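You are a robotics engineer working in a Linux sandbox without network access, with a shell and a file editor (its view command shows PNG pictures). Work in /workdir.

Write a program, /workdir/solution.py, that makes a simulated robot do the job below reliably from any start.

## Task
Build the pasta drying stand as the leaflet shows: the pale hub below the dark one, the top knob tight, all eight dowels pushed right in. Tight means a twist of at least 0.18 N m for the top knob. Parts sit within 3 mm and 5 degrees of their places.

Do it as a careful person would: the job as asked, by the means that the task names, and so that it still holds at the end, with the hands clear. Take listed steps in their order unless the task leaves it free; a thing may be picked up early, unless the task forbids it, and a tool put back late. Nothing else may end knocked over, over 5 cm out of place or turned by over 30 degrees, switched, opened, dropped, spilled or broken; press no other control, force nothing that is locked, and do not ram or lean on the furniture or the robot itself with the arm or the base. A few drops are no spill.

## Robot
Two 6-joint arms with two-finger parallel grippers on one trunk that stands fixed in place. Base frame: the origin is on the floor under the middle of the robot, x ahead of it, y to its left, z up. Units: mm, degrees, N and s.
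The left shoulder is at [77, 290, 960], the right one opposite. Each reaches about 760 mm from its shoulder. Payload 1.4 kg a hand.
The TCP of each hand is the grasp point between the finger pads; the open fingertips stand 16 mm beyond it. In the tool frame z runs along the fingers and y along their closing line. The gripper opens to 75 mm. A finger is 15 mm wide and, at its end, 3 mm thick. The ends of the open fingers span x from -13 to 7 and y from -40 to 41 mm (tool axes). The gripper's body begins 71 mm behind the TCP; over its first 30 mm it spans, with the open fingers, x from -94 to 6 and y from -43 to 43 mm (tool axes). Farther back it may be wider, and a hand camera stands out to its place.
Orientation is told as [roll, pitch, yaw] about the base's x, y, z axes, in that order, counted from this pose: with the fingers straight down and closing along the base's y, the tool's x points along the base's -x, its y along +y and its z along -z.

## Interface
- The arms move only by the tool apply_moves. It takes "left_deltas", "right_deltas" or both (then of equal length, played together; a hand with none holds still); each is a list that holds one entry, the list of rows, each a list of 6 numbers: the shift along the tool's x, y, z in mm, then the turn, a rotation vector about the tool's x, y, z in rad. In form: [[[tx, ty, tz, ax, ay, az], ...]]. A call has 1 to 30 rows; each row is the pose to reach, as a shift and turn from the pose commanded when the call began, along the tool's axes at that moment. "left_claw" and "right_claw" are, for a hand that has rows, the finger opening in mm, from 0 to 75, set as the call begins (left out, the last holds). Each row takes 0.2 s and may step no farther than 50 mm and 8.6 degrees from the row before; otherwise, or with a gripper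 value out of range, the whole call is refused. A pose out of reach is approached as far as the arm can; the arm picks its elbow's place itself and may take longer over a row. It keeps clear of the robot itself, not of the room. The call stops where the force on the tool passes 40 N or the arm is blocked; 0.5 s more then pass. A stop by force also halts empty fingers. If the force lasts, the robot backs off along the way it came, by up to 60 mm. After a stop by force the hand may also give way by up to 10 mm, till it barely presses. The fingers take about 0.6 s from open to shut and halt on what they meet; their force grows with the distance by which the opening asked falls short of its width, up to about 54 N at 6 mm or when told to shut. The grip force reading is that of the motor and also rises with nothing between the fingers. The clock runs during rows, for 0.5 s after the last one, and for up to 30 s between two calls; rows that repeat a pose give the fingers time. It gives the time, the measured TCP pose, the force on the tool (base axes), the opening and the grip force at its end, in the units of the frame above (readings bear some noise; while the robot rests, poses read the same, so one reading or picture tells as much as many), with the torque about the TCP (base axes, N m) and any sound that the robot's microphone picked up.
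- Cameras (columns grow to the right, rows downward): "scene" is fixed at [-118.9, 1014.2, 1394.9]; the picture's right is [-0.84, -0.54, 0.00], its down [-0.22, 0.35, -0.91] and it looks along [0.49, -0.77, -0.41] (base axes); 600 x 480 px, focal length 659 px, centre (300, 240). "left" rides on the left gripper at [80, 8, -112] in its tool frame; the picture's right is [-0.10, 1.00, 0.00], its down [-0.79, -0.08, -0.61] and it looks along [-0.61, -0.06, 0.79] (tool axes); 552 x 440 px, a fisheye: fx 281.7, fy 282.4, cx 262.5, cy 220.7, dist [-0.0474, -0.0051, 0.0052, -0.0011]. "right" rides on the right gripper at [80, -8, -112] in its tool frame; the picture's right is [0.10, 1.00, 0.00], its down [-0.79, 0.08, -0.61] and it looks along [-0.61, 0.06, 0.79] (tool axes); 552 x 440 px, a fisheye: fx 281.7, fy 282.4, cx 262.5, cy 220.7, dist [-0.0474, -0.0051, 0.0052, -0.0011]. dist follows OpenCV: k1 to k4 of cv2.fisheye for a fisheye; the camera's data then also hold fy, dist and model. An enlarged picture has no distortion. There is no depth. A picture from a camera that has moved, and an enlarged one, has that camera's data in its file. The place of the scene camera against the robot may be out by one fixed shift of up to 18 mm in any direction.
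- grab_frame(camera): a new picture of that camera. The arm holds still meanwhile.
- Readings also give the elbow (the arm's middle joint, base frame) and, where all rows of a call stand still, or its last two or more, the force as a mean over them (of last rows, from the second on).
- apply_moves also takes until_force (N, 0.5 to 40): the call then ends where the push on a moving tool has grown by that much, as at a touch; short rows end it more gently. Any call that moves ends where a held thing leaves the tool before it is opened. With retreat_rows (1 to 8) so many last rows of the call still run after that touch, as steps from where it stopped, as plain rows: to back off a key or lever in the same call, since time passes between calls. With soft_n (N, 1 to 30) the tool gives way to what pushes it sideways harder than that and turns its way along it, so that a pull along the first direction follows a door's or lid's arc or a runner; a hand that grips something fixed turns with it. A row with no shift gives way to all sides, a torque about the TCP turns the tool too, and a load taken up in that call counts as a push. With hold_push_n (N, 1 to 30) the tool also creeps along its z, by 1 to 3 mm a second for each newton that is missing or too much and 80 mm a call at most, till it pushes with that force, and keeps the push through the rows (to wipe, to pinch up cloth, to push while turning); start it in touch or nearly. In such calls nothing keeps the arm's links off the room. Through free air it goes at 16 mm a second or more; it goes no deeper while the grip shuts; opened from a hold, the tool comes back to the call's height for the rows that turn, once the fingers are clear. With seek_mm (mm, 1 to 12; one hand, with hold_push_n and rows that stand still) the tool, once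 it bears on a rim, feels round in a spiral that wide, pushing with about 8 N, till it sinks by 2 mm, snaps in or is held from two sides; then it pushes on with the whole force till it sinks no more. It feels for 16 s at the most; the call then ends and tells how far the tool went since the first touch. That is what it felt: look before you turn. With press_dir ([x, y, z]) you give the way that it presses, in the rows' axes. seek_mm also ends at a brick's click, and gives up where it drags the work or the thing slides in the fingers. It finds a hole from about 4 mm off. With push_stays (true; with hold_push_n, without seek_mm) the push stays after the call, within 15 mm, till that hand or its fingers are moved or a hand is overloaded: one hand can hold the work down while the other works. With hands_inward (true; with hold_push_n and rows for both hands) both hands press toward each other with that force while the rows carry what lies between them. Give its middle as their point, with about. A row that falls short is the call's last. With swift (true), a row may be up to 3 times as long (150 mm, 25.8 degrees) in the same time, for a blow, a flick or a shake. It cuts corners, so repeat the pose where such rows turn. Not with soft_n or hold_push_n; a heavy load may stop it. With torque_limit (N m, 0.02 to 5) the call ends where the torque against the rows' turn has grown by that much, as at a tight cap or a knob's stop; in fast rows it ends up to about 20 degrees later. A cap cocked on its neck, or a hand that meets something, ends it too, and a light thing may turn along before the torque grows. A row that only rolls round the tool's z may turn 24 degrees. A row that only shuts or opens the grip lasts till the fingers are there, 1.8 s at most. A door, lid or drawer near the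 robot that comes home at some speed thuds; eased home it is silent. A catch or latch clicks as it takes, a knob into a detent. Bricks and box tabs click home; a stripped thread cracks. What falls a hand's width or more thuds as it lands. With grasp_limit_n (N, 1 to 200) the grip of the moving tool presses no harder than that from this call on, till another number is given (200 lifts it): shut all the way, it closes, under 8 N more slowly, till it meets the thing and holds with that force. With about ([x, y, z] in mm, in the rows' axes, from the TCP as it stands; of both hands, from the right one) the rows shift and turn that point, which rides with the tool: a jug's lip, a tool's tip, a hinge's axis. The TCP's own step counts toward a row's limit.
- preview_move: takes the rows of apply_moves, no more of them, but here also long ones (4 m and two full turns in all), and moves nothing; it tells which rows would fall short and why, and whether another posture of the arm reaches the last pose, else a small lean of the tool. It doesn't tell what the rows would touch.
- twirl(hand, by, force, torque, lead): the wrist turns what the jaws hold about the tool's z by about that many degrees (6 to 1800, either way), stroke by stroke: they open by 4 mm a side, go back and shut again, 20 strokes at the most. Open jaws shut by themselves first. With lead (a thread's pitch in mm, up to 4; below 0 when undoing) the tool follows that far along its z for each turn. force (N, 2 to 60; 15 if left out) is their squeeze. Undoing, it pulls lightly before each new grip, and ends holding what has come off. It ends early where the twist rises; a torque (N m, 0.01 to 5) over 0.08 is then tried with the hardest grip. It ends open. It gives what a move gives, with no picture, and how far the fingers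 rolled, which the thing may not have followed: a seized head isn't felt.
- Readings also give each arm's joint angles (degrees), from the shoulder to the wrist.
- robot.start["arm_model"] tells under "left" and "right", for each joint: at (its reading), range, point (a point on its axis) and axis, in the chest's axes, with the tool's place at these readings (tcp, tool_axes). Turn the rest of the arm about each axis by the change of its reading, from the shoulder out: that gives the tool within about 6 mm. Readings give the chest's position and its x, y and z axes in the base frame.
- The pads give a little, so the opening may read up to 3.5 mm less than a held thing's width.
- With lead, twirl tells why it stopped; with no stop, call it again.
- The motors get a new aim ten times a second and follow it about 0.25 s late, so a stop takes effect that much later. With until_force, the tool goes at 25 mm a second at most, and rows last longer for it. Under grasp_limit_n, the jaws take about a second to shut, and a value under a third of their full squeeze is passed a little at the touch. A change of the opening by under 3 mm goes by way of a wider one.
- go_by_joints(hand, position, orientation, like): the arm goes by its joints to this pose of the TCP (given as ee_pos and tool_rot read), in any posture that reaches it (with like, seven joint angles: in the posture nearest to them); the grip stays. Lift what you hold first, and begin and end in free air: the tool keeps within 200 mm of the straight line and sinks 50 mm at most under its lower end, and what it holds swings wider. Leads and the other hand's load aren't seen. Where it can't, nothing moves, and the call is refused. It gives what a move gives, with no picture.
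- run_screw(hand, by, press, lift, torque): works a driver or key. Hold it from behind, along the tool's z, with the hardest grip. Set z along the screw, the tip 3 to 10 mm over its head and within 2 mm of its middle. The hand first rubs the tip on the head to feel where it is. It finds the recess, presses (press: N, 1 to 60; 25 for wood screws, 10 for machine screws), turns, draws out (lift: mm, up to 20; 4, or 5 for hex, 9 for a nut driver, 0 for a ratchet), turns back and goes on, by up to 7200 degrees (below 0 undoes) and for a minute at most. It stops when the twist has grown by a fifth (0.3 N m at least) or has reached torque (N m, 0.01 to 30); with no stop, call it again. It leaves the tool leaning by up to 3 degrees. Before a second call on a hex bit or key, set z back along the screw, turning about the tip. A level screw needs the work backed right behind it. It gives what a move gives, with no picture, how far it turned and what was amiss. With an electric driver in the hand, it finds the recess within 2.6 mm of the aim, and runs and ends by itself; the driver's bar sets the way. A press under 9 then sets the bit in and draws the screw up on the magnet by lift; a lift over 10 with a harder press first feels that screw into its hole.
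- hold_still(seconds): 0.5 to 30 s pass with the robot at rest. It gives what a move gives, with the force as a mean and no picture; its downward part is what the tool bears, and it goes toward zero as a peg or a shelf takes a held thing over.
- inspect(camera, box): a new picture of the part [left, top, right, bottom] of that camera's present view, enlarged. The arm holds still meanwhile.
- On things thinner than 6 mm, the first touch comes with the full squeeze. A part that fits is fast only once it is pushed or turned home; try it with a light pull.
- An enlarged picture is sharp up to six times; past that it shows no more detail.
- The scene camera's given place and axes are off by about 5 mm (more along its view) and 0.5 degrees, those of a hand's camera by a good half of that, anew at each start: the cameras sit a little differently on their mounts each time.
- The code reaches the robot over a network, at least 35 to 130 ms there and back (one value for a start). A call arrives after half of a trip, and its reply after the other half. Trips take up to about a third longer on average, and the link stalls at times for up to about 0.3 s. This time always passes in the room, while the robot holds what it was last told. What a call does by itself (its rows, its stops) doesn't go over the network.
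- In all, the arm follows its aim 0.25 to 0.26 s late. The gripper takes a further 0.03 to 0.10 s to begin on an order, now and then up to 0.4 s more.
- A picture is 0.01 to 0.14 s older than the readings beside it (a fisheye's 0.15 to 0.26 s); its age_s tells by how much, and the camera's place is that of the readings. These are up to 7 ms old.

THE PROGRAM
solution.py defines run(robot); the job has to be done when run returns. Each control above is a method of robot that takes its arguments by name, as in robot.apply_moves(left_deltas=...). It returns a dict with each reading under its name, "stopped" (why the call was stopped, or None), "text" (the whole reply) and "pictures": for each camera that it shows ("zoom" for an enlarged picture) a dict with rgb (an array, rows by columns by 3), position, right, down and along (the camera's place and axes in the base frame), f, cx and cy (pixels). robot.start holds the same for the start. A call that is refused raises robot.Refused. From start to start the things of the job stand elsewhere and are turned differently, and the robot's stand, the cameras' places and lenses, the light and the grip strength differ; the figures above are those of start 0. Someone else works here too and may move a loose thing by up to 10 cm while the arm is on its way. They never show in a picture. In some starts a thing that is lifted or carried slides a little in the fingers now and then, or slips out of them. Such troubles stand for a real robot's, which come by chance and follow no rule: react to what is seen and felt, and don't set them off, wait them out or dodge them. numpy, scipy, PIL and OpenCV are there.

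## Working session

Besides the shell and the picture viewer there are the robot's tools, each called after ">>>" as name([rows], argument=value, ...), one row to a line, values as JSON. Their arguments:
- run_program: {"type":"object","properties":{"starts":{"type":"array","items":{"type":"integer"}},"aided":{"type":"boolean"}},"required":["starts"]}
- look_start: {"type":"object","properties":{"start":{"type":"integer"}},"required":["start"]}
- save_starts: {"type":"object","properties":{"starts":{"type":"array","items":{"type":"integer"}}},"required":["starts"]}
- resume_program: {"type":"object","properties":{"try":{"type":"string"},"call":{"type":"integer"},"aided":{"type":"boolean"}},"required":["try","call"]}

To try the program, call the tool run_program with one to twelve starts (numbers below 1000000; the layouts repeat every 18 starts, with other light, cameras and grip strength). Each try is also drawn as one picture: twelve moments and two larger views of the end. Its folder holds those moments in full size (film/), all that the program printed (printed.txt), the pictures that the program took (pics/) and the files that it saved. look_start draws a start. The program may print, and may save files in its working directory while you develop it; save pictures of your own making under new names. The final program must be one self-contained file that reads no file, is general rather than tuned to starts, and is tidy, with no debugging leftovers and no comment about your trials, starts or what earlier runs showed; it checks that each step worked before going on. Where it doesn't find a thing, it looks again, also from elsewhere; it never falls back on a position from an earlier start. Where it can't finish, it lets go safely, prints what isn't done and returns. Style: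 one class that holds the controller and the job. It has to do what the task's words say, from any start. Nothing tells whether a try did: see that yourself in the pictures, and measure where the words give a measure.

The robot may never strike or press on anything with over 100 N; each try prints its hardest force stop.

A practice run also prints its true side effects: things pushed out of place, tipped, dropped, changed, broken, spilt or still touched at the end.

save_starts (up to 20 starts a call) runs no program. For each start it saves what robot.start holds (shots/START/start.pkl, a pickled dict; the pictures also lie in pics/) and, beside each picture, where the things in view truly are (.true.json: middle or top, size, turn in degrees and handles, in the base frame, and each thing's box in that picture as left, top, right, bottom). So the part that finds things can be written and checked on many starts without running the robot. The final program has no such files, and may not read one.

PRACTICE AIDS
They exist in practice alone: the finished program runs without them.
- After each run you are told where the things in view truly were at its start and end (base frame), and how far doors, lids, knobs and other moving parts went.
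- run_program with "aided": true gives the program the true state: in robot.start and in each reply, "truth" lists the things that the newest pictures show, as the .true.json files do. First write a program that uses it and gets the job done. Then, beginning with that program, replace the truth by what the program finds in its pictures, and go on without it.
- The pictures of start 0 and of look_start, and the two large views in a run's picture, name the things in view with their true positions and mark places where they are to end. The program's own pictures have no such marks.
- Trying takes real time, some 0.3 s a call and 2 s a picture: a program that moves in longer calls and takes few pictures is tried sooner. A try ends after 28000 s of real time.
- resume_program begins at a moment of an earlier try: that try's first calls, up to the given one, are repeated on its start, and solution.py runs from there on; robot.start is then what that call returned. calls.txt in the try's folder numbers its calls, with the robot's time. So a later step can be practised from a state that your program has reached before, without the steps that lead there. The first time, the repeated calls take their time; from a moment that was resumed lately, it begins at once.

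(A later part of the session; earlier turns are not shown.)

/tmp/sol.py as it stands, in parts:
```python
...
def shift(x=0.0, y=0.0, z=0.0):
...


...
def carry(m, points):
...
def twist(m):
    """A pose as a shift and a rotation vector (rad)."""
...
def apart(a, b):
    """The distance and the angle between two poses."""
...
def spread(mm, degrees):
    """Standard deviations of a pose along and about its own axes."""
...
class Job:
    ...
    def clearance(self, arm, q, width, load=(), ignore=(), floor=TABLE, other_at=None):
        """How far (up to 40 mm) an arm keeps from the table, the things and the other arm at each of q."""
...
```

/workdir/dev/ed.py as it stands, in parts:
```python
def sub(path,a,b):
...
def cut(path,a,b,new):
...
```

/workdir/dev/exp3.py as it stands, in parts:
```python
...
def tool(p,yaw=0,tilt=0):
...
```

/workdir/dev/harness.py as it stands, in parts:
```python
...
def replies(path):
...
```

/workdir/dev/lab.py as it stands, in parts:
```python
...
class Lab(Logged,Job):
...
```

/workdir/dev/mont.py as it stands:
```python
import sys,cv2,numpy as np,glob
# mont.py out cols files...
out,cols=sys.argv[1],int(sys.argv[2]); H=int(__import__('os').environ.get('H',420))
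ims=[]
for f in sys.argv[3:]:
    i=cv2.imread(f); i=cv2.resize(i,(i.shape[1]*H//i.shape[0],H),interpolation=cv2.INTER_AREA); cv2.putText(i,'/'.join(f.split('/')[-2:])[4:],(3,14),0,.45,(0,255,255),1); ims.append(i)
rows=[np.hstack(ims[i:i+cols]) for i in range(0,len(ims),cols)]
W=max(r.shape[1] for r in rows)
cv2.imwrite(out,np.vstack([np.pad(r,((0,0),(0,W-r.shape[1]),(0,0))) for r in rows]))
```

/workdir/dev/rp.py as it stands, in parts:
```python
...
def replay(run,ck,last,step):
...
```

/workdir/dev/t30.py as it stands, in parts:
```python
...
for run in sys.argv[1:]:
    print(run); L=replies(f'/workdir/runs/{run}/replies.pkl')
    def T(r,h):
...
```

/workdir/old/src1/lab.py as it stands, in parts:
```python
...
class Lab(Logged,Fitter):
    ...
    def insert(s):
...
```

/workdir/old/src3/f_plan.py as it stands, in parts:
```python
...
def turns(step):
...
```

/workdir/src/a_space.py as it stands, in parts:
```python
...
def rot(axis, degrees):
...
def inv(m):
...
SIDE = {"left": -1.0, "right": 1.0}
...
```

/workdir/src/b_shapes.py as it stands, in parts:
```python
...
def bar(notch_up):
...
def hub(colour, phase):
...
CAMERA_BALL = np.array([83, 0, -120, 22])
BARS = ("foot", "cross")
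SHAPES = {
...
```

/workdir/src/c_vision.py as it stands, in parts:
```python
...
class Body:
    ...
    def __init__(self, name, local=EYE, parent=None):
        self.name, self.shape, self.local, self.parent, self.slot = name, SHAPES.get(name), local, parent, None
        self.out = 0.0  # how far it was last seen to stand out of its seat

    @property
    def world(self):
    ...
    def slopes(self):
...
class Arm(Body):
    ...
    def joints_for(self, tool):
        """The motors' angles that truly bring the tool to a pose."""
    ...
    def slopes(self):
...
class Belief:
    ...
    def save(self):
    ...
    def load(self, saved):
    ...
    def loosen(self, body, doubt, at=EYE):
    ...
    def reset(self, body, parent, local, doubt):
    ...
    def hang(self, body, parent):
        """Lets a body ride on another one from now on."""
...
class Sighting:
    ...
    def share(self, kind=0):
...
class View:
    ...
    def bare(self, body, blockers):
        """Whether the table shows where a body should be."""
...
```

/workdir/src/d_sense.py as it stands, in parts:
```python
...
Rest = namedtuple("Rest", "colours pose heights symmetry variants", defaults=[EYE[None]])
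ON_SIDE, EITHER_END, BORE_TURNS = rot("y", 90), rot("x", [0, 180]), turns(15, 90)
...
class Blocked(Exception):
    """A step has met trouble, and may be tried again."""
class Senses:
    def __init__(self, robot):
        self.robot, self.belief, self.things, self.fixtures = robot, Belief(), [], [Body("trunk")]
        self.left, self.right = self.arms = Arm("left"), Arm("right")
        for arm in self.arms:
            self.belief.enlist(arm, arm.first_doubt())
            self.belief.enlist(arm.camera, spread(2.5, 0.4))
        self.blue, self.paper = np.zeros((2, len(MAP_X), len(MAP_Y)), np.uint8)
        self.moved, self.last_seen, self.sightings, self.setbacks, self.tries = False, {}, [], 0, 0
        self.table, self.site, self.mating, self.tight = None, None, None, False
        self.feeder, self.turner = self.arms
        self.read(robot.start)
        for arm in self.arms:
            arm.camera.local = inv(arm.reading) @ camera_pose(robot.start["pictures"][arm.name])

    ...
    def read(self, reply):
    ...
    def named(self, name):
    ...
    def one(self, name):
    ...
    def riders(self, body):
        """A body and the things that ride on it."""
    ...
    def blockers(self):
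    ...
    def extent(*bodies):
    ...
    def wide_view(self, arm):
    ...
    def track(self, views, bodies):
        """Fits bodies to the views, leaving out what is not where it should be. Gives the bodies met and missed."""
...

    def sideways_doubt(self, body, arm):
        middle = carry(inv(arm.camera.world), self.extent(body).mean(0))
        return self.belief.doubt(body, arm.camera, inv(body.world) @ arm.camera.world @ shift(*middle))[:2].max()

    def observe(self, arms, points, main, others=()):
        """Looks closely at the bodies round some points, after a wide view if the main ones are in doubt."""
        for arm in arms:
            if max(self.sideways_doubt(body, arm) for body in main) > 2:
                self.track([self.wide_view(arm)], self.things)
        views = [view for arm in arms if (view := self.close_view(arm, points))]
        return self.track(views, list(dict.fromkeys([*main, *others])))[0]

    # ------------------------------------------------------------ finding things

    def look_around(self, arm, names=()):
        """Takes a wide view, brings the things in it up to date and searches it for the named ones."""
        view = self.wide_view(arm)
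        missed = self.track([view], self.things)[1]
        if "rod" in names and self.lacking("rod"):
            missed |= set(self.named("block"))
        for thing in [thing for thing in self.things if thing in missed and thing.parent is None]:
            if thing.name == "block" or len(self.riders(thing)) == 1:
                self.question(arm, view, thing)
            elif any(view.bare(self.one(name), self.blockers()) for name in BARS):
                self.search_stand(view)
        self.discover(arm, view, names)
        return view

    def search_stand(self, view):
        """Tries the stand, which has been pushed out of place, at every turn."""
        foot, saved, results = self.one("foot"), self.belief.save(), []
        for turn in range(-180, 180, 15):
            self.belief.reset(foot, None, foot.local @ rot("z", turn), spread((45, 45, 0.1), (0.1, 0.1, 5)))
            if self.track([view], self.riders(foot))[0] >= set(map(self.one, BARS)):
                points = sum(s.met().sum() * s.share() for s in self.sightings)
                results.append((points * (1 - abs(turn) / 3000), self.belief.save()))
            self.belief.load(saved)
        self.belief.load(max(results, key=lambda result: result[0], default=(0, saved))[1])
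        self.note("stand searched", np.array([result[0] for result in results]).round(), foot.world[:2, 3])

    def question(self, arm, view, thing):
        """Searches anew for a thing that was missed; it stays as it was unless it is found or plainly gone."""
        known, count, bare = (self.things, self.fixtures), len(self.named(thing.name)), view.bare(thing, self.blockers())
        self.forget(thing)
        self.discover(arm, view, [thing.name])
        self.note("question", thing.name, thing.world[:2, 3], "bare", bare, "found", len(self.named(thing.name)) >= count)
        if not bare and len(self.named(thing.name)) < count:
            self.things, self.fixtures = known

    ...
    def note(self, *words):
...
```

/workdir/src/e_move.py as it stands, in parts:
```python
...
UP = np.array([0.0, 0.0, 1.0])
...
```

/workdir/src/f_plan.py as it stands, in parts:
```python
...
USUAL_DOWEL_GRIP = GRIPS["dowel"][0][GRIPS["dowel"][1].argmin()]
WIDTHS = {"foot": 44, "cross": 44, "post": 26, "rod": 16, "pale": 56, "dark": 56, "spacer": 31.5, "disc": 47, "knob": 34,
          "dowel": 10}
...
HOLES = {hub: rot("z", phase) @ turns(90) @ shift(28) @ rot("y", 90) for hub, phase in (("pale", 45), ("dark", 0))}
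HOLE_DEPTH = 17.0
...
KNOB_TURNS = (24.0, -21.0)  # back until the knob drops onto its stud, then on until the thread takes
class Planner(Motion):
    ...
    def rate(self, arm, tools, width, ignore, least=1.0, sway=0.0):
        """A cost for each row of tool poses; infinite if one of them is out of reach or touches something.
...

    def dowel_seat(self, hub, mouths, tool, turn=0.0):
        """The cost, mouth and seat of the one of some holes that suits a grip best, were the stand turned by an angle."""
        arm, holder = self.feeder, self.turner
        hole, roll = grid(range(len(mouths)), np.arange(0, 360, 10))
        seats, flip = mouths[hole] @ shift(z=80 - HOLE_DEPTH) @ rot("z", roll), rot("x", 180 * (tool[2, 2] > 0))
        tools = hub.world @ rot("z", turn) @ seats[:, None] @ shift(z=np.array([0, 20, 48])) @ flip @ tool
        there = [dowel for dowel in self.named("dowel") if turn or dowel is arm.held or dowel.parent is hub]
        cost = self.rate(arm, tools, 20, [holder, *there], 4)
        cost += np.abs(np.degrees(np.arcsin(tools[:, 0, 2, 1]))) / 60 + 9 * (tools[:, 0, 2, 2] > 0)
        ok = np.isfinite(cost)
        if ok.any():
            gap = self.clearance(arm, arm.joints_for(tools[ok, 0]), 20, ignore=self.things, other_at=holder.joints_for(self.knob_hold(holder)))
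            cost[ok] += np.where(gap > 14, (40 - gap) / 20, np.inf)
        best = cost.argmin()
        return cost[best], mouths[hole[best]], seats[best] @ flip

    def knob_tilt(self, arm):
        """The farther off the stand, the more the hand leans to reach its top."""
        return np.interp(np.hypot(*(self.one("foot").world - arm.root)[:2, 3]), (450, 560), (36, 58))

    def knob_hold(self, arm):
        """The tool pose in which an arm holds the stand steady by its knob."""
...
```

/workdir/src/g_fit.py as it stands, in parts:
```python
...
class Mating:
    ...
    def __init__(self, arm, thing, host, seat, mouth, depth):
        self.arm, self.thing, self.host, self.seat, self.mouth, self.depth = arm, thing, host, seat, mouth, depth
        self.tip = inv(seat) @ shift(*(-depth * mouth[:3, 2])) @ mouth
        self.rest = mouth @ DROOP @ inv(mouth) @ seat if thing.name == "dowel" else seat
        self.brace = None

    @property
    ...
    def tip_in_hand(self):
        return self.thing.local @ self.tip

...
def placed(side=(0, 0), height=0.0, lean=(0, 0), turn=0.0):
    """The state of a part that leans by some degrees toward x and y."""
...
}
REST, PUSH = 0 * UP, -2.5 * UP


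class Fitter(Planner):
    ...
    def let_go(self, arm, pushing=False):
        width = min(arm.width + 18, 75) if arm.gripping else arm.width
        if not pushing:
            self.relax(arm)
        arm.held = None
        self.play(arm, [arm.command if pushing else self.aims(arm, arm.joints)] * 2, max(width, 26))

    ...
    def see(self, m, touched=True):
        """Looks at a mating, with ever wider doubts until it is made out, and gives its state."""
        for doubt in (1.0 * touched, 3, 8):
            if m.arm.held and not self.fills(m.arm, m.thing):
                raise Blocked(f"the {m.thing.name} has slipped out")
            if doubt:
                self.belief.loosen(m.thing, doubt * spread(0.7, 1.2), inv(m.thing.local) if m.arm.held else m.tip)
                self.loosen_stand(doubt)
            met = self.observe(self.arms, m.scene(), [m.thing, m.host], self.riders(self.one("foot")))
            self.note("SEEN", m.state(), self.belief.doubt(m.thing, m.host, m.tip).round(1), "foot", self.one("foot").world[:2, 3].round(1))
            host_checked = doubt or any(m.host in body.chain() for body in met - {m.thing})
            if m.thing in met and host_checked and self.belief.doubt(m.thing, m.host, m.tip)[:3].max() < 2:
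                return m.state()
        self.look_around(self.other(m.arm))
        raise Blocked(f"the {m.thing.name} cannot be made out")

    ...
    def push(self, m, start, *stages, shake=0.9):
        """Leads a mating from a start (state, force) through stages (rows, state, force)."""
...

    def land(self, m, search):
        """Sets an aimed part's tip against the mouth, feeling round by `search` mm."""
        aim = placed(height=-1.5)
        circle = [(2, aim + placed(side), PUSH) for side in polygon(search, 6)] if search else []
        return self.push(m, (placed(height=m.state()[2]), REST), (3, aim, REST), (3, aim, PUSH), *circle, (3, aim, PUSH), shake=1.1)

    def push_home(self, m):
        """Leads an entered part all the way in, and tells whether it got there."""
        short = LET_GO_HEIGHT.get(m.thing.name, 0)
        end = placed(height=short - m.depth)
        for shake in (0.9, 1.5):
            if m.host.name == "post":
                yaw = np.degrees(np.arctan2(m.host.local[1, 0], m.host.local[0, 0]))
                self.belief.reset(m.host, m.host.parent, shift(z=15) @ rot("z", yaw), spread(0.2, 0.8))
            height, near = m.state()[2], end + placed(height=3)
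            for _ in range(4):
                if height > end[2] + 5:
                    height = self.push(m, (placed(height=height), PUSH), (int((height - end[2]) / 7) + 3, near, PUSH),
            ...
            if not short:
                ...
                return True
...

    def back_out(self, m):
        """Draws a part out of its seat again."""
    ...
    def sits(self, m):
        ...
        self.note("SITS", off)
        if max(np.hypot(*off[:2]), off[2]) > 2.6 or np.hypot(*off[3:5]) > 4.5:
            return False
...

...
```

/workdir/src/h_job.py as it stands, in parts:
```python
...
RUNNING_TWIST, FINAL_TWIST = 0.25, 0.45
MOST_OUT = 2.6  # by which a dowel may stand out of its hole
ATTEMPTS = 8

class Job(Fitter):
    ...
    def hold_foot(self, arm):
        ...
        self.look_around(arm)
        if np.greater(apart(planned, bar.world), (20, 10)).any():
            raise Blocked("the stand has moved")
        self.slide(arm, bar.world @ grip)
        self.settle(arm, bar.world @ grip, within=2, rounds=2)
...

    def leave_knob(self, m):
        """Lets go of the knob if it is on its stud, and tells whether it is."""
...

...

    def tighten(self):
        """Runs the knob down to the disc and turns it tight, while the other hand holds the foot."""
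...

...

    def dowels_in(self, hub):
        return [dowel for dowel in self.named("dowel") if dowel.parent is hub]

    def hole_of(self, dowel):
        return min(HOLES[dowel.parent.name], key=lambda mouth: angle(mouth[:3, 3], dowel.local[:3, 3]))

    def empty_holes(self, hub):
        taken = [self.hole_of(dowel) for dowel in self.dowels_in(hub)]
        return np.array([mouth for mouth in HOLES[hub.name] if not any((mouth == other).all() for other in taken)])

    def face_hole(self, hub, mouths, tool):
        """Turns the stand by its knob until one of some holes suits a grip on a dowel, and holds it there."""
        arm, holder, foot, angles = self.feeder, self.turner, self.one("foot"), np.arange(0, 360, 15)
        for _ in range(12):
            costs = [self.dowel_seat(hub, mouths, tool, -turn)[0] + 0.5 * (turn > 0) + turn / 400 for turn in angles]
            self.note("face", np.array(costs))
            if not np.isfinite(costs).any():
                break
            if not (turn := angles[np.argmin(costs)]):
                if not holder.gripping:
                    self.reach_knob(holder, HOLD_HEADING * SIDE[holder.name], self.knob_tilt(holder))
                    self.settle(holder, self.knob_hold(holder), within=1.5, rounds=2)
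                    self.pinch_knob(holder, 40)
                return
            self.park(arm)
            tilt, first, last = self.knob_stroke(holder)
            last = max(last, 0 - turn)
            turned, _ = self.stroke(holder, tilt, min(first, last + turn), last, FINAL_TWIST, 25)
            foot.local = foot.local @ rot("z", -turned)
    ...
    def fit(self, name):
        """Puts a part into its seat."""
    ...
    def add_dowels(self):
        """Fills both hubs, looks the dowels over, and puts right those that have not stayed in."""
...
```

```bash
cd /workdir; P=1 W=130 bash dev/lg.sh 037_start13 968 1150 | grep -E "felt|SEEN|TROUB|held|pick" | sed 's/| stops so far.*//'; python3 dev/dw.py 037_start13 990 1150 | awk '{print $1, $(NF-3), $(NF-2), $(NF-1), $NF}' | paste -sd'|'
```

```text
978 pick error dowel [-1.0 -0.4 -1.3 0.2 0.0 -0.0]
983 held error [-1.5 -0.1 -1.0 0.1 -0.0 -0.1]
988 SEEN [2.9 -4.4 29.8 -0.8 -0.6 0.1] foot [459.3 -79.8]
992 SEEN [2.6 0.7 10.7 -0.2 -0.5 0.3] foot [459.3 -79.8]
998 SEEN [-0.1 2.7 4.7 -0.5 0.4 -0.3] foot [459.3 -79.8]
1004 SEEN [0.1 0.9 4.1 -1.0 0.3 -0.3] foot [459.3 -79.7]
1005 felt [0.2 1.3 -0.4 0.0 -0.0 -0.0]
1006 felt [-0.1 2.1 -0.5 0.1 -0.6 0.1]
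1007 felt [-0.1 4.4 10.1 0.3 -0.1 0.3]
1011 SEEN [-0.1 5.4 10.2 0.5 -0.0 0.4] foot [459.4 -79.5]
1015 SEEN [0.1 2.8 9.9 0.3 -0.0 0.2] foot [459.5 -79.4]
1021 SEEN [0.2 -2.5 5.1 -1.3 0.1 -0.3] foot [459.5 -79.4]
1027 SEEN [-0.3 0.6 4.5 -0.9 0.3 -0.5] foot [459.5 -79.4]
1028 felt [-0.4 0.4 -0.6 0.0 0.1 -0.1]
1029 felt [-0.6 0.9 -0.8 0.0 -0.5 0.1]
1030 felt [-1.8 3.3 9.0 0.1 -0.1 0.2]
1034 SEEN [-1.5 4.9 9.5 0.4 -0.2 0.2] foot [459.3 -79.6]
1038 SEEN [-0.4 2.2 8.7 0.2 -0.0 0.0] foot [459.3 -79.5]
1044 SEEN [-0.2 -2.2 5.1 -0.9 0.0 -0.5] foot [459.3 -79.5]
1049 SEEN [-0.6 0.4 4.8 -0.6 0.1 -0.4] foot [459.3 -79.4]
1050 felt [0.9 0.6 -0.4 -0.0 -0.0 0.]
1051 felt [0.8 0.4 -0.4 -0.1 -0.4 0.0]
1052 felt [-0.6 1.9 9.0 0.0 0.0 0.0]
1056 SEEN [-0.4 3.8 9.4 0.2 -0.1 0.1] foot [459.7 -79.4]
1056 TROUBLE the dowel does not go in < add_dowel
1057 felt [-1.8 4.5 8.8 0.2 0.2 0.1]
1072 SEEN [3.5 1.6 31.3 0. -0.1 0.1] foot [459.2 -79.2]
1076 SEEN [2.1 -2.3 9.0 -0.4 -0.3 0.1] foot [459.2 -79.3]
1081 SEEN [-0.5 1.9 4.3 -0.6 0.4 -0.2] foot [459.1 -79.2]
1085 SEEN [-0.1 1.2 3.9 -0.6 0.5 -0.2] foot [459.1 -79.2]
1091 SEEN [-1.3 1.4 3.7 -0.6 0.6 0.1] foot [459.1 -79.1]
1092 felt [0.0 1.2 -0.1 0.1 0.2 -0.0]
1093 felt [-1.9 0.7 -0.7 0.1 -0.0 0.1]
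1094 felt [-3.5 2.5 9.1 0.1 -0.0 0.1]
1098 SEEN [-3.1 3.9 9.4 0.2 -0.1 0.1] foot [459.3 -79.3]
1102 SEEN [-0.8 1.2 9. 0.1 -0.1 -0.0] foot [459.3 -79.2]
1108 SEEN [-0.9 -2.5 3.9 -1. 0.1 -0.3] foot [459.3 -79.2]
1114 SEEN [-1.3 0.5 3.5 -0.7 0.2 -0.4] foot [459.3 -79.2]
1120 SEEN [-0.4 -0.6 3.3 -0.8 0.1 -0.6] foot [459.3 -79.2]
1121 felt [-1.2 0.1 -0.2 -0.0 0.2 -0.0]
1122 felt [-1. -0.0 -0.5 -0.1 -0.2 0.0]
1123 felt [-0.8 1.5 9.9 0.0 -0.1 0.2]
1127 SEEN [-0.8 3.3 9.9 0.3 -0.2 0.3] foot [459.5 -79.6]
1131 SEEN [-0.9 2.1 8.9 0.2 -0.0 0.1] foot [459.5 -79.6]
1137 SEEN [0.6 -0.9 3.0 -0.4 0.4 -0.0] foot [459.4 -79.6]
1141 SEEN [0.9 -0.2 3.8 -0.3 0.3 0.0] foot [459.4 -79.5]
1142 felt [-0.2 -1.3 -6.0 -0.2 0.8 -0.7]
1143 felt [-0.3 -2.1 -13.2 -0.3 0.9 -0.7]
1144 felt [-0.3 -1.9 -16.3 -0.4 0.4 -0.5]
1148 SEEN [-0.3 -0.4 -16.5 -0.1 0.2 -0.6] foot [459.4 -79.5]
991 r118.4 z-2.0 a143 90|997 r112.4 z0.0 a144 90|1003 r112.2 z0.0 a143 90|1009 r118.2 z0.0 a144 90|1014 r117.8 z0.0 a143 90|1020 r112.4 z0.0 a141 90|1026 r112.2 z0.0 a143 90|1032 r117.4 z2.0 a144 90|1037 r117.0 z1.0 a143 90|1043 r113.9 z0.0 a141 90|1048 r112.8 z1.0 a143 90|1054 r118.0 z1.0 a144 90|1064 r116.8 z2.0 a144 90|1070 r140.0 z-2.0 a143 90|1071 r140.0 z-2.0 a143 90|1075 r117.4 z-1.0 a142 89|1080 r112.4 z1.0 a144 90|1084 r112.4 z0.0 a144 90|1090 r110.8 z1.0 a143 90|1096 r117.4 z4.0 a144 90|1101 r116.4 z2.0 a143 90|1107 r111.8 z1.0 a142 90|1113 r111.4 z2.0 a143 90|1119 r111.4 z1.0 a143 90|1125 r117.4 z2.0 a144 89|1126 r118.0 z2.0 a144 89|1130 r117.2 z2.0 a143 90|1136 r111.2 z-1.0 a142 90|1140 r112.6 z-1.0 a142 90|1146 r91.2 z0.0 a142 90|1147 r91.2 z0.0 a142 90
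```

```bash
cd /workdir; H=440 python3 dev/mont.py v/a.jpg 3 runs/037_start13/z377.jpg runs/037_start13/z381.jpg runs/037_start13/z393.jpg; python3 - <<'E'
import sys; sys.path.insert(0,'dev')
from harness import *
for n,k,kw,r in replies('/workdir/runs/037_start13/replies.pkl'):
    if n in (379,380,382,383,391,394,395):
        print(n,k,{a:np.round(b,2).tolist() if 'delt' in a else b for a,b in kw.items()} if n in (382,395) else '',r['right_ee_pos'],r['right_tool_rot'],r['right_wrist_force'],r['right_joint angles'],[l for l in r['text'].split('\n') if 'sound' in l.lower() or 'micro' in l.lower()])
E
```

```text
379 apply_moves  [403.3, -398.8, 769.7] [-4.5, -31.3, 46.7] [1.4, 0.5, 0.5] [-22.6, 26.7, 0.0, 126.1, 10.3, 62.9, -63.9] []
380 hold_still  [403.2, -398.8, 769.6] [-4.5, -31.3, 46.6] [-0.2, 1.8, 1.4] [-22.6, 26.8, 0.0, 126.1, 10.3, 62.9, -63.8] []
382 apply_moves {'right_deltas': [[[11.11, 0.97, 11.77, -0.01, 0.03, 0.01], [11.11, 0.97, 11.77, -0.01, 0.03, 0.01], [2.08, -2.3, 4.53, 0.0, 0.01, 0.0]]]} [401.6, -398.2, 762.8] [-3.9, -31.0, 46.3] [0.0, -0.4, 2.9] [-22.6, 28.0, 0.0, 126.1, 9.6, 62.9, -63.9] []
383 apply_moves  [401.5, -398.2, 762.9] [-3.8, -31.0, 46.2] [-0.7, 1.9, 0.3] [-22.6, 28.0, 0.0, 126.1, 9.8, 62.9, -63.9] []
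391 apply_moves  [404.1, -396.5, 772.9] [-4.5, -31.6, 47.1] [-0.5, 0.4, 1.0] [-22.4, 26.2, 0.0, 126.0, 11.0, 62.5, -64.0] []
394 apply_moves  [403.0, -398.0, 763.0] [-4.1, -30.9, 46.9] [0.2, 0.1, -0.7] [-22.4, 28.1, 0.0, 125.9, 9.8, 63.0, -64.2] []
395 apply_moves {'right_deltas': [[[-1.12, 0.5, 0.14, -0.01, -0.01, 0.0], [-1.12, 0.5, 0.14, -0.01, -0.01, 0.0], [0.05, -0.06, -0.16, -0.0, 0.0, 0.0]]]} [402.5, -397.9, 763.0] [-3.9, -31.0, 46.7] [1.0, -0.8, -0.7] [-22.4, 28.1, 0.0, 125.8, 10.0, 62.9, -64.2] []
```

View /workdir/v/a.jpg

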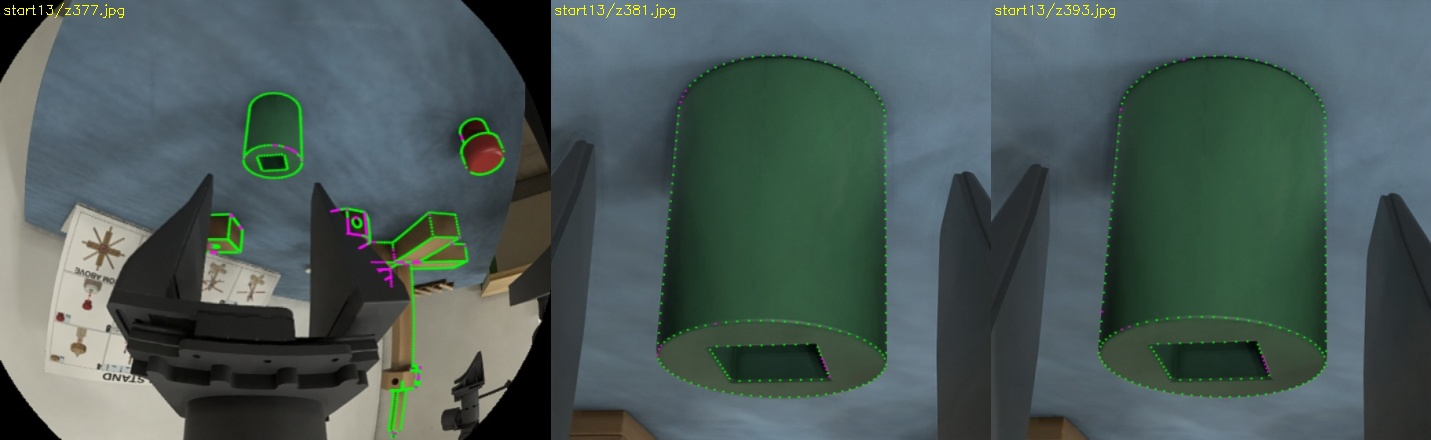

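```bash
cd /workdir; python3 - <<'E'
import glob,re
for f in sorted(glob.glob('runs/03[57]_*/log.txt')):
    on=False; out=[]; n=0
    for l in open(f):
        w=l.split()
        if 'DONE fit cross' in l: on=True
        if on and len(w)>2 and w[2] in('wide','look'):
            n+=1; a,_,b=l.partition('MISSED'); met={x for x in ('foo','cro','pal','dar') if ':'+x in a}; mis={x for x in ('foo','cro','pal','dar') if x in b}
            if len(mis)>=2 and len(mis)>len(met): out.append(w[0]+w[2][0])
    print(f[5:16],n,len(out),' '.join(out[:25]))
    L=open(f).read().split('\n')
    for i,l in enumerate(L):
        if "'left_claw': 68.0" in l: print('    hold:',L[i+1][:110])
E
sed -n 1,60p src/a_space.py | grep -v "^$" | head -70; grep -n "^def \|^[A-Z_]* =" src/a_space.py | tail -32; sed -n 18,40p src/d_sense.py
```

```text
035_start10 457 0 
    hold: 630 805.3 wide l:foo90 l:blo97 l:cro84 l:pos100
035_start11 301 0 
    hold: 562 711.8 wide l:foo100 l:dow91 l:cro95 l:dow85
035_start12 507 26 615l 619l 624l 635l 641l 646l 650l 655l 661l 668w 668w 668w 668w 668w 668w 668w 668w 668w 668w 668w 668w 668w 668w 668w 668w
    hold: 668 856.9 wide l:dow97 l:dow100 l:dow89 l:dow93 l:dow86 l:dow93 l:dow100 MISSED cross foot
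    hold: 680 877.2 wide l:foo93 l:pos96 l:cro94
035_start15 350 0 
    hold: 565 693.6 wide l:cro94 l:blo90 l:foo96 l:pos87
037_start13 335 7 601w 603l 606w 608l 615w 630l 634w
    hold: 615 762.0 wide l:pos91 l:blo88 MISSED foot cross
    hold: 634 787.7 wide l:pos75 l:blo77 MISSED foot cross
    hold: 653 814.0 wide l:pos100 l:foo100 l:cro92 l:blo81 l:rod95
037_start16 278 1 307w
    hold: 630 764.6 wide l:cro87 l:foo84 l:pos88
037_start17 278 2 182w 183w
    hold: 571 690.6 wide l:foo99 l:dow77 l:dow76 l:cro97 l:dow96 l:dow88 l:dow100 l:dow100
037_start3/ 421 5 539l 546w 559w 560l 564w
    hold: 546 705.9 wide l:pos76 MISSED foot cross
    hold: 564 729.4 wide l:pos88 MISSED foot cross
    hold: 583 753.9 wide l:foo87 l:pos80 l:cro89
"""Builds the pasta drying stand of the leaflet with two arms and their hand cameras.
Units are mm, degrees and N. Poses are 4 x 4 matrices; most helpers also take stacks of them.
"""
import itertools
from collections import namedtuple
import cv2
import numpy as np
from scipy.linalg import block_diag
from scipy.sparse.csgraph import dijkstra
from scipy.spatial import ConvexHull
from scipy.spatial.distance import cdist
from scipy.spatial.transform import Rotation
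TABLE = 740.0
EYE = np.eye(4)
# ---------------------------------------------------------------- poses
def pose(rotation, position):
    m = np.zeros(np.broadcast_shapes(np.shape(rotation)[:-2], np.shape(position)[:-1]) + (4, 4))
    m[..., :3, :3], m[..., :3, 3], m[..., 3, 3] = rotation, position, 1.0
    return m
def shift(x=0.0, y=0.0, z=0.0):
    return pose(EYE[:3, :3], np.stack(np.broadcast_arrays(x, y, z), -1))
def rot(axis, degrees):
    c, s = np.cos(np.radians(degrees)), np.sin(np.radians(degrees))
    i, j = ((1, 2), (2, 0), (0, 1))["xyz".index(axis)]
    m = np.tile(EYE, np.shape(c) + (1, 1))
    m[..., i, i], m[..., j, j], m[..., i, j], m[..., j, i] = c, c, -s, s
    return m
def turns(step, stop=360):
    return rot("z", np.arange(0.0, stop, step))
def inv(m):
    back = m[..., :3, :3].swapaxes(-1, -2)
    return pose(back, -(back @ m[..., :3, 3:])[..., 0])
def carry(m, points):
    return np.asarray(points, float) @ m[..., :3, :3].swapaxes(-1, -2) + (
        m[..., None, :3, 3] if np.ndim(points) > 1 else m[..., :3, 3])
def twist(m):
    """A pose as a shift and a rotation vector (rad)."""
    turns = Rotation.from_matrix(m[..., :3, :3].reshape(-1, 3, 3)).as_rotvec()
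    return np.concatenate([m[..., :3, 3], turns.reshape(m.shape[:-2] + (3,))], -1)
def untwist(v):
16:TABLE = 740.0
17:EYE = np.eye(4)
22:def pose(rotation, position):
28:def shift(x=0.0, y=0.0, z=0.0):
32:def rot(axis, degrees):
40:def turns(step, stop=360):
44:def inv(m):
49:def carry(m, points):
54:def twist(m):
60:def untwist(v):
65:def adjoint(m):
72:def between(a, b, shares):
77:def apart(a, b):
83:def angle(a, b):
87:def unit(v):
92:def dot(a, b):
96:def grid(*axes):
101:def spread(mm, degrees):
108:SIDE = {"left": -1.0, "right": 1.0}
109:DOWN = pose(np.diag([-1.0, 1.0, -1.0]), [0, 0, 0])
110:FLANGE = pose([[0, 0, 1], [0, 1, 0], [-1, 0, 0]], [166.3, 0, -44])
111:JOINT_LOW = np.array([-100.0, -60.0, 16.0, -88.0, 8.0, -118.0])
112:JOINT_HIGH = np.array([100.0, 118.0, 165.0, 88.0, 172.0, 118.0])
115:def pointing(yaw, tilt, roll=0.0):
120:def links(hand, q):
129:def forward(hand, q):
133:def inverse(hand, tool):
150:def leeway(q):
155:def joint_axes(hand, frames):
160:def joint_slopes(hand, q):
168:def joint_loads(hand, q):
    "cross": Rest(["wood"], shift(z=15), (16, 28), 180),
    "pale": Rest(["wood"], shift(z=14), (2, 26), 1, BORE_TURNS),
    "dowel": Rest(["wood"], shift(z=17) @ ON_SIDE, (17,), 180),
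}
FALLEN = {
    "knob": [Rest(["red"], shift(-15.5, 0, 16.9) @ ON_SIDE, (12, 22), 1, shift(z=15.5) @ rot("x", range(0, 360, 30)) @ shift(z=-15.5)),
             Rest(["red"], shift(z=31) @ rot("x", 180), (3, 13), 1)],
    "spacer": [Rest(["green"], shift(z=15.8) @ ON_SIDE, (12, 20), 180, BORE_TURNS)],
    "dark": [Rest(["dark"], shift(z=28) @ ON_SIDE, (18, 38), 180, turns(45, 90))],
    "rod": [Rest(["wood", "blue"], shift(z=7) @ ON_SIDE, (6,), 360, EITHER_END)],
    "cross": [Rest(["wood"], shift(z=37), (38, 50), 180)],
    "pale": [Rest(["wood"], shift(z=28) @ ON_SIDE, (18, 38), 180, turns(45, 90))],
    "dowel": [Rest(["wood"], shift(z=5) @ ON_SIDE, (5,), 180)],
}
NAMES = [*LYING, "rod"]
ROD_IN_BLOCK = shift(z=63)
# Where a hand stands to look over the table: x, y and z, its heading and its tilt.
OUTLOOKS = [(290, 380, 1000, 8, 5), (300, 150, 1000, -15, 5), (420, 150, 1050, -10, 22), (420, 380, 1050, 5, 22),
            (400, 30, 1030, -35, 22), (500, 260, 1000, 0, 30), (330, 500, 1000, 30, 8), (230, 260, 1000, -10, 0),
            (480, 470, 980, 25, 30), (500, 80, 1000, -25, 35), (330, -10, 1000, -45, 10), (380, 280, 1020, 0, 12)]


class GiveUp(Exception):
```

```bash
cd /workdir; cat dev/ed.py; python3 - <<'E'
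import sys; sys.path.insert(0,'dev')
from ed import *
sub('src/d_sense.py','''    # ------------------------------------------------------------ finding things
''','''    def gauge(self, dowel):
        """Finds the free end of a dowel in a hub in the last views by trying several depths, for its flanks fit at any."""
        pairs, saved, results = [(s.view, dowel) for s in self.sightings if s.body is dowel], self.belief.save(), []
        for out in (0, 3, 6, 9):
            dowel.local = dowel.local @ shift(z=out * np.sign(dowel.local[:3, 2] @ dowel.local[:3, 3]))
            self.belief.loosen(dowel, spread((0.3, 0.3, 1.5), (0.3, 0.3, 0)))
            seen = self.belief.fit(pairs, self.blockers(), (2.2, 1.4, 1))
            results.append((sum((s.met() & (s.kind == 0)) @ s.slopes[:, 2] ** 2 for s in seen) + (out == 0), self.belief.save()))
            self.belief.load(saved)
        self.note("gauge", np.array([result[0] for result in results]).round(1))
        self.belief.load(max(results, key=lambda result: result[0])[1])

    # ------------------------------------------------------------ finding things
''')
E
cat > dev/t31.py <<'E'
from rp import *
import h_job
run=sys.argv[1]; L={n:r for n,k,kw,r in replies(f'/workdir/runs/{run}/replies.pkl') if r.get('truth')}
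for r in L.values(): r.pop('pictures',None)
def true_r(n,d):
    T=L[n]['truth']; t=min((t for t in T if t['name']=='dowel'),key=lambda t:np.linalg.norm(t['centre']-d.world[:3,3])); h=[x for x in T if d.parent.name+' hub' in x['name']]
    return np.hypot(*(np.array(t['centre'])-h[0]['centre'])[:2]) if h else np.nan
def passive(s,d):
    saved=s.belief.save(); r0=np.hypot(*d.local[:2,3]); o=[]; note=s.note; s.note=lambda k,*w:o.append(w); sg=s.sightings
    s.gauge(d); del s.note
    print(s.robot.n,'true %.1f before %.1f gauged %.1f'%(true_r(s.robot.n,d),r0,np.hypot(*d.local[:2,3])),o[0][0],flush=True); s.belief.load(saved); s.sightings=sg
old=Lab.observe
def observe(s,arms,points,main,others=()):
    met=old(s,arms,points,main,others)
    if main[0].name=='dowel' and main[0] in met and main[0].parent is not None and main[0].parent.name in HOLES: passive(s,main[0])
    return met
Lab.observe=observe; Lab.checkpoint=lambda s,*a,**k:0; h_job.print=lambda *a:0
replay(run,'11',int(sys.argv[2]),lambda s:s.add_dowels())
E
(timeout 560 python3 dev/t31.py 037_start3 1400 > /tmp/g3.txt 2>&1 &) ; timeout 560 python3 dev/t31.py 037_start17 1400 > /tmp/g17.txt 2>&1; sleep 20; cat /tmp/g3.txt; echo; cat /tmp/g17.txt
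```

```text
def sub(path,a,b):
    path='/workdir/src/'+path if '/' not in path else path
    s=open(path).read(); assert s.count(a)==1,(path,a,s.count(a)); open(path,'w').write(s.replace(a,b))
def cut(path,a,b,new):
    path='/workdir/src/'+path if '/' not in path else path
    s=open(path).read(); i=s.index(a); j=s.index(b,i) if b else len(s); open(path,'w').write(s[:i]+new+s[j:])
769 true 92.3 before 91.8 gauged 100.9 [2.9 2.6 2.2 3.3]
852 true 92.7 before 91.6 gauged 91.9 [5.5 4.2 0.  1.5]
948 true 91.7 before 91.5 gauged 91.6 [12.3  0.1  0.   0.4]
1018 true 92.1 before 91.1 gauged 91.1 [11.   2.2  1.2  1.8]
1072 true 92.2 before 90.8 gauged 90.8 [7.7 1.5 0.  0. ]
1125 true 94.4 before 91.7 gauged 92.0 [6.2 0.8 0.6 0.9]
1189 true 96.0 before 90.6 gauged 96.4 [3.9 1.5 6.5 1.3]
1259 true 91.4 before 91.7 gauged 91.8 [5.9 0.9 2.1 2. ]
1269 true 92.7 before 92.3 gauged 92.5 [10.1  0.6  0.   0. ]
1273 true 92.5 before 92.7 gauged 92.7 [9.  1.8 0.  0. ]

724 true 92.0 before 92.1 gauged 92.3 [6.1 0.  1.8 1.2]
770 true 92.2 before 91.7 gauged 92.0 [4.4 1.2 0.6 4.3]
839 true 91.6 before 91.4 gauged 91.5 [11.2  0.   2.3  0.6]
907 true 92.1 before 92.2 gauged 92.2 [6.1 1.5 0.  1.7]
966 true 92.1 before 92.1 gauged 92.3 [6.7 0.5 0.8 0.9]
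1062 true 92.6 before 92.1 gauged 92.0 [6.1 1.  0.9 1.3]
1120 true 91.8 before 91.8 gauged 92.0 [7.  5.7 0.  0. ]
1177 true 91.2 before 91.1 gauged 91.2 [6.7 1.  0.  0. ]
1187 true 92.2 before 92.7 gauged 92.8 [9.6 0.7 0.  0. ]
1191 true 93.2 before 93.1 gauged 93.4 [9.7 3.7 4.1 3. ]
1195 true 92.3 before 92.3 gauged 92.2 [5.1 2.2 1.7 0. ]
1199 true 93.1 before 93.0 gauged 92.9 [9.8 1.6 0.  0. ]
1203 true 91.7 before 91.8 gauged 92.2 [8.7 7.6 0.  0. ]
1207 true 93.2 before 92.9 gauged 92.9 [14.8 13.8  0.   0. ]
1211 true 92.7 before 93.0 gauged 93.3 [10.2  8.9  0.   0. ]
1215 true 92.4 before 92.1 gauged 92.5 [9.8 8.8 2.5 3.4]
```

```bash
cd /workdir; cat /tmp/g3.txt | tail -n +11; python3 - <<'E'
import sys; sys.path.insert(0,'dev')
from ed import *
sub('b_shapes.py','BARS = ("foot", "cross")','BARS, HUBS = ("foot", "cross"), ("pale", "dark")')
# ---- sense
sub('d_sense.py','+ (out == 0), self.belief.save()))','+ 2 * (out == 0), self.belief.save()))')
sub('d_sense.py','self.table, self.site, self.mating, self.tight = None, None, None, False','self.table, self.site, self.mating, self.tight, self.pressed = None, None, None, False, set()')
sub('d_sense.py','''    def sideways_doubt(self, body, arm):''','''    def keep_up(self, views, bodies):
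        """Tracks bodies, and searches for the stand if its bars and hubs show that it has been turned or pushed."""
        met, missed = self.track(views, bodies)
        edged = {thing for thing in self.riders(self.one("foot")) if thing.name in BARS + HUBS}
        bars = {thing for thing in edged if thing.name in BARS}
        if len(bars) > 1 and bars & missed and any(views[0].dist is not None and views[0].bare(bar, self.blockers()) for bar in bars):
            found = self.search_stand(views, bars, range(-180, 180, 15), 45)
        else:
            found = len(edged & missed) > max(len(edged & met), 1) and self.search_stand(views, edged & missed, range(-32, 33, 8), 8)
        return self.track(views, bodies) if found else (met, missed)

    def search_stand(self, views, sought, angles, mm):
        """Tries the stand at other turns, and tells whether some of its parts that are sought have been met at one."""
        foot, saved, sightings, results = self.one("foot"), self.belief.save(), self.sightings, []
        for turn in angles:
            self.belief.reset(foot, None, foot.local @ rot("z", turn), spread((mm, mm, 0.1), (0.1, 0.1, 5)))
            if len(self.track(views, self.riders(foot))[0] & sought) > 1:
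                points = sum(s.met().sum() * s.share() for s in self.sightings)
                results.append((points * (1 - abs(turn) / 3000), self.belief.save()))
            self.belief.load(saved)
        self.belief.load(max(results, key=lambda result: result[0], default=(0, saved))[1])
        self.sightings = sightings
        self.note("stand searched", np.array([result[0] for result in results]).round(), twist(foot.world)[[0, 1, 5]] / spread(1, 1)[[0, 1, 5]])
        return bool(results)

    def sideways_doubt(self, body, arm):''')
sub('d_sense.py','self.track([self.wide_view(arm)], self.things)\n        views','self.keep_up([self.wide_view(arm)], self.things)\n        views')
sub('d_sense.py','return self.track(views, list(dict.fromkeys([*main, *others])))[0]','return self.keep_up(views, list(dict.fromkeys([*main, *others])))[0]')
sub('d_sense.py','missed = self.track([view], self.things)[1]','missed = self.keep_up([view], self.things)[1]')
sub('d_sense.py','''            elif any(view.bare(self.one(name), self.blockers()) for name in BARS):
                self.search_stand(view)
''','')
cut('d_sense.py','''    def search_stand(self, view):''','    def question(','')
sub('d_sense.py','''    "dowel": [Rest(["wood"], shift(z=5) @ ON_SIDE, (5,), 180)],''','''    "dowel": [Rest(["wood"], shift(z=height) @ ON_SIDE, (height,), 180) for height in (5, 35)],''')
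sub('c_vision.py','''        self.out = 0.0  # how far it was last seen to stand out of its seat
''','')
# ---- plan
sub('f_plan.py','''WIDTHS = {''','''# A shut hand with the flank of one finger against a dowel's end.
PRESSING = {hand: shift(z=80) @ rot("y", 100) @ rot("z", -90 * side) @ shift(4, -6.8 * side, -2) for hand, side in SIDE.items()}
WIDTHS = {''')
cut('f_plan.py','    def dowel_seat(','    def knob_tilt(','''    def dowels_in(self, hub):
        return [dowel for dowel in self.named("dowel") if dowel.parent is hub]

    def dowel_seat(self, hole, tool):
        """The cost and the seat in a hole, a hub and a number, that suit a grip on a dowel best."""
        arm, holder, (hub, number) = self.feeder, self.turner, hole
        seats, flip = HOLES[hub.name][number] @ shift(z=80 - HOLE_DEPTH) @ turns(10), rot("x", 180 * (tool[2, 2] > 0))
        tools = hub.world @ seats[:, None] @ shift(z=np.array([0, 20, 48])) @ flip @ tool
        cost = self.rate(arm, tools, 20, [holder, *self.dowels_in(hub)], 4)
        cost += np.abs(np.degrees(np.arcsin(tools[:, 0, 2, 1]))) / 60 + 9 * (tools[:, 0, 2, 2] > 0)
        ok = np.isfinite(cost)
        if ok.any():
            holding = holder.joints_for(self.knob_hold(holder))
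            gap = self.clearance(arm, arm.joints_for(tools[ok, 0]), 20, ignore=self.things, other_at=holding)
            cost[ok] += np.where(gap > 14, (40 - gap) / 20, np.inf)
        return cost.min(), seats[cost.argmin()] @ flip

    def turn_costs(self, holes, tool, angles):
        """What the handiest of some holes would cost for a grip, were the stand turned clockwise by each of some angles."""
        foot, costs = self.one("foot"), []
        place = foot.local
        for turn in angles:
            foot.local = place @ rot("z", -turn)
            costs.append(min(self.dowel_seat(hole, tool)[0] for hole in holes))
        foot.local = place
        return np.array(costs)

''')
# ---- fit
sub('g_fit.py','''        self.brace = None
''','''        self.brace, self.touch = None, None  # where the other arm holds the stand; how a hand pushes a part that it does not hold
''')
sub('g_fit.py','return self.thing.local @ self.tip','return (self.thing.local if self.touch is None else inv(self.touch)) @ self.tip')
sub('g_fit.py','''        width = min(arm.width + 18, 75) if arm.gripping else arm.width
''','''        width = np.clip(arm.width + 18, 44, 75) if arm.gripping else arm.width
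''')
sub('g_fit.py','''            self.note("SEEN", m.state()''','''            if m.thing.name == "dowel" and m.thing in met and not m.arm.held:
                self.gauge(m.thing)
            self.note("SEEN", m.state()''')
cut('g_fit.py','    def land(','    def push_home(','''    def land(self, m, search):
        """Sets an aimed part's tip against the mouth. If it stays on the rim, it is rubbed round through a search."""
        aim = placed(height=-1.5)
        state = self.push(m, (placed(height=m.state()[2]), REST), (3, aim, REST), (3, aim, PUSH), (3, aim, PUSH), shake=1.1)
        if state[2] > -3:
            state = self.push(m, (aim, PUSH), *[(rows, aim + place, PUSH) for rows, place in search], shake=1.1)
        return state

''')
sub('g_fit.py','''REST, PUSH = 0 * UP, -2.5 * UP
''','''# Rows and places of a search on a rim. They are wide, since the soft arm bends and the post leans before anything slides.
DOWEL_SEARCH = [(2, placed(carry(rot("z", 60 * k), [2.5 + 0.33 * k, 0, 0])[:2])) for k in range(13)] + [(4, placed())]
KNOB_SEARCH = [(7, placed(turn=KNOB_TURNS[0] / 2)), (5, placed((15, 0), turn=KNOB_TURNS[0] / 2)),
               (10, placed((-15, 0), turn=KNOB_TURNS[0])), (5, placed(turn=KNOB_TURNS[0])), (3, placed(turn=KNOB_TURNS[0]))]
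REST, PUSH = 0 * UP, -2.5 * UP
''')
sub('g_fit.py','if max(np.hypot(*off[:2]), off[2]) > 2.6 or np.hypot(*off[3:5]) > 4.5:','if np.hypot(*off[:2]) > 2.6 or off[2] > (1.6 if m.thing.name == "dowel" else 2.6) or np.hypot(*off[3:5]) > 4.5:')
# ---- job
sub('h_job.py','''MOST_OUT = 2.6  # by which a dowel may stand out of its hole
''','')
sub('h_job.py','''        if np.greater(apart(planned, bar.world), (20, 10)).any():
            raise Blocked("the stand has moved")
''','''        seen = bar in self.observe([arm], self.extent(bar), [bar], self.riders(self.one("foot"))) or self.tries > 3
        if not seen or np.greater(apart(planned, bar.world), (20, 10)).any():
            raise Blocked("the stand is not where it was")
''')
cut('h_job.py','    def leave_knob(','    def tighten(','''    def on_stud(self, m):
        state = self.see(m)
        return state[2] < -4.5 and np.hypot(*state[:2]) < 4

    def leave_knob(self, m):
        """Lets go of the knob if it is on its stud, and tells whether it is."""
        if not self.on_stud(m):
            return False
        self.let_go(m.arm)
        self.belief.hang(m.thing, m.host)
        return True

    def start_thread(self, m):
        """Sets the knob on the stud, turns it back until it drops, and then on until the thread has taken."""
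        for _ in range(3):
            self.aim(m)
            if (state := self.land(m, KNOB_SEARCH))[2] < -3 and self.on_stud(m):
                heading = state[5] + np.degrees(twist(inv(m.frame) @ ...))
            self.back_out(m)
            self.see(m)
        raise Blocked("the knob does not go onto the stud")

''')
E
```

```text
1277 true 93.6 before 93.4 gauged 93.5 [13.5  0.   0.   0. ]
1281 true 94.6 before 93.9 gauged 94.1 [9.9 8.9 0.  0. ]
1285 true 91.3 before 92.2 gauged 92.3 [9.3 1.5 0.  0. ]
1290 true 93.4 before 92.8 gauged 93.3 [8.7 7.7 0.  0. ]
1294 true 93.2 before 93.1 gauged 93.4 [12.  10.7  0.   0. ]
1298 true 98.5 before 92.0 gauged 96.7 [3.3 8.5 8.2 0. ]
1324 true 94.5 before 93.9 gauged 93.9 [10.4  1.7  0.6  0.8]
1338 true 92.7 before 91.2 gauged 91.2 [10.4  1.5  1.6  1.2]
1347 true 93.4 before 93.4 gauged 93.5 [10.9  2.8  0.   0. ]
1371 true 92.8 before 91.8 gauged 92.0 [9.9 8.5 0.  0. ]
1375 true 93.4 before 93.2 gauged 93.2 [10.3  2.5  0.   0. ]
1380 true 91.4 before 91.9 gauged 92.0 [12.2  3.7  0.   0. ]
1384 true 93.6 before 93.6 gauged 93.7 [10.5  1.6  0.   0. ]
1388 true 92.2 before 92.6 gauged 92.8 [9.3 8.  0.  0. ]
1392 true 91.9 before 92.8 gauged 93.2 [10.6  9.3  0.   0. ]
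```

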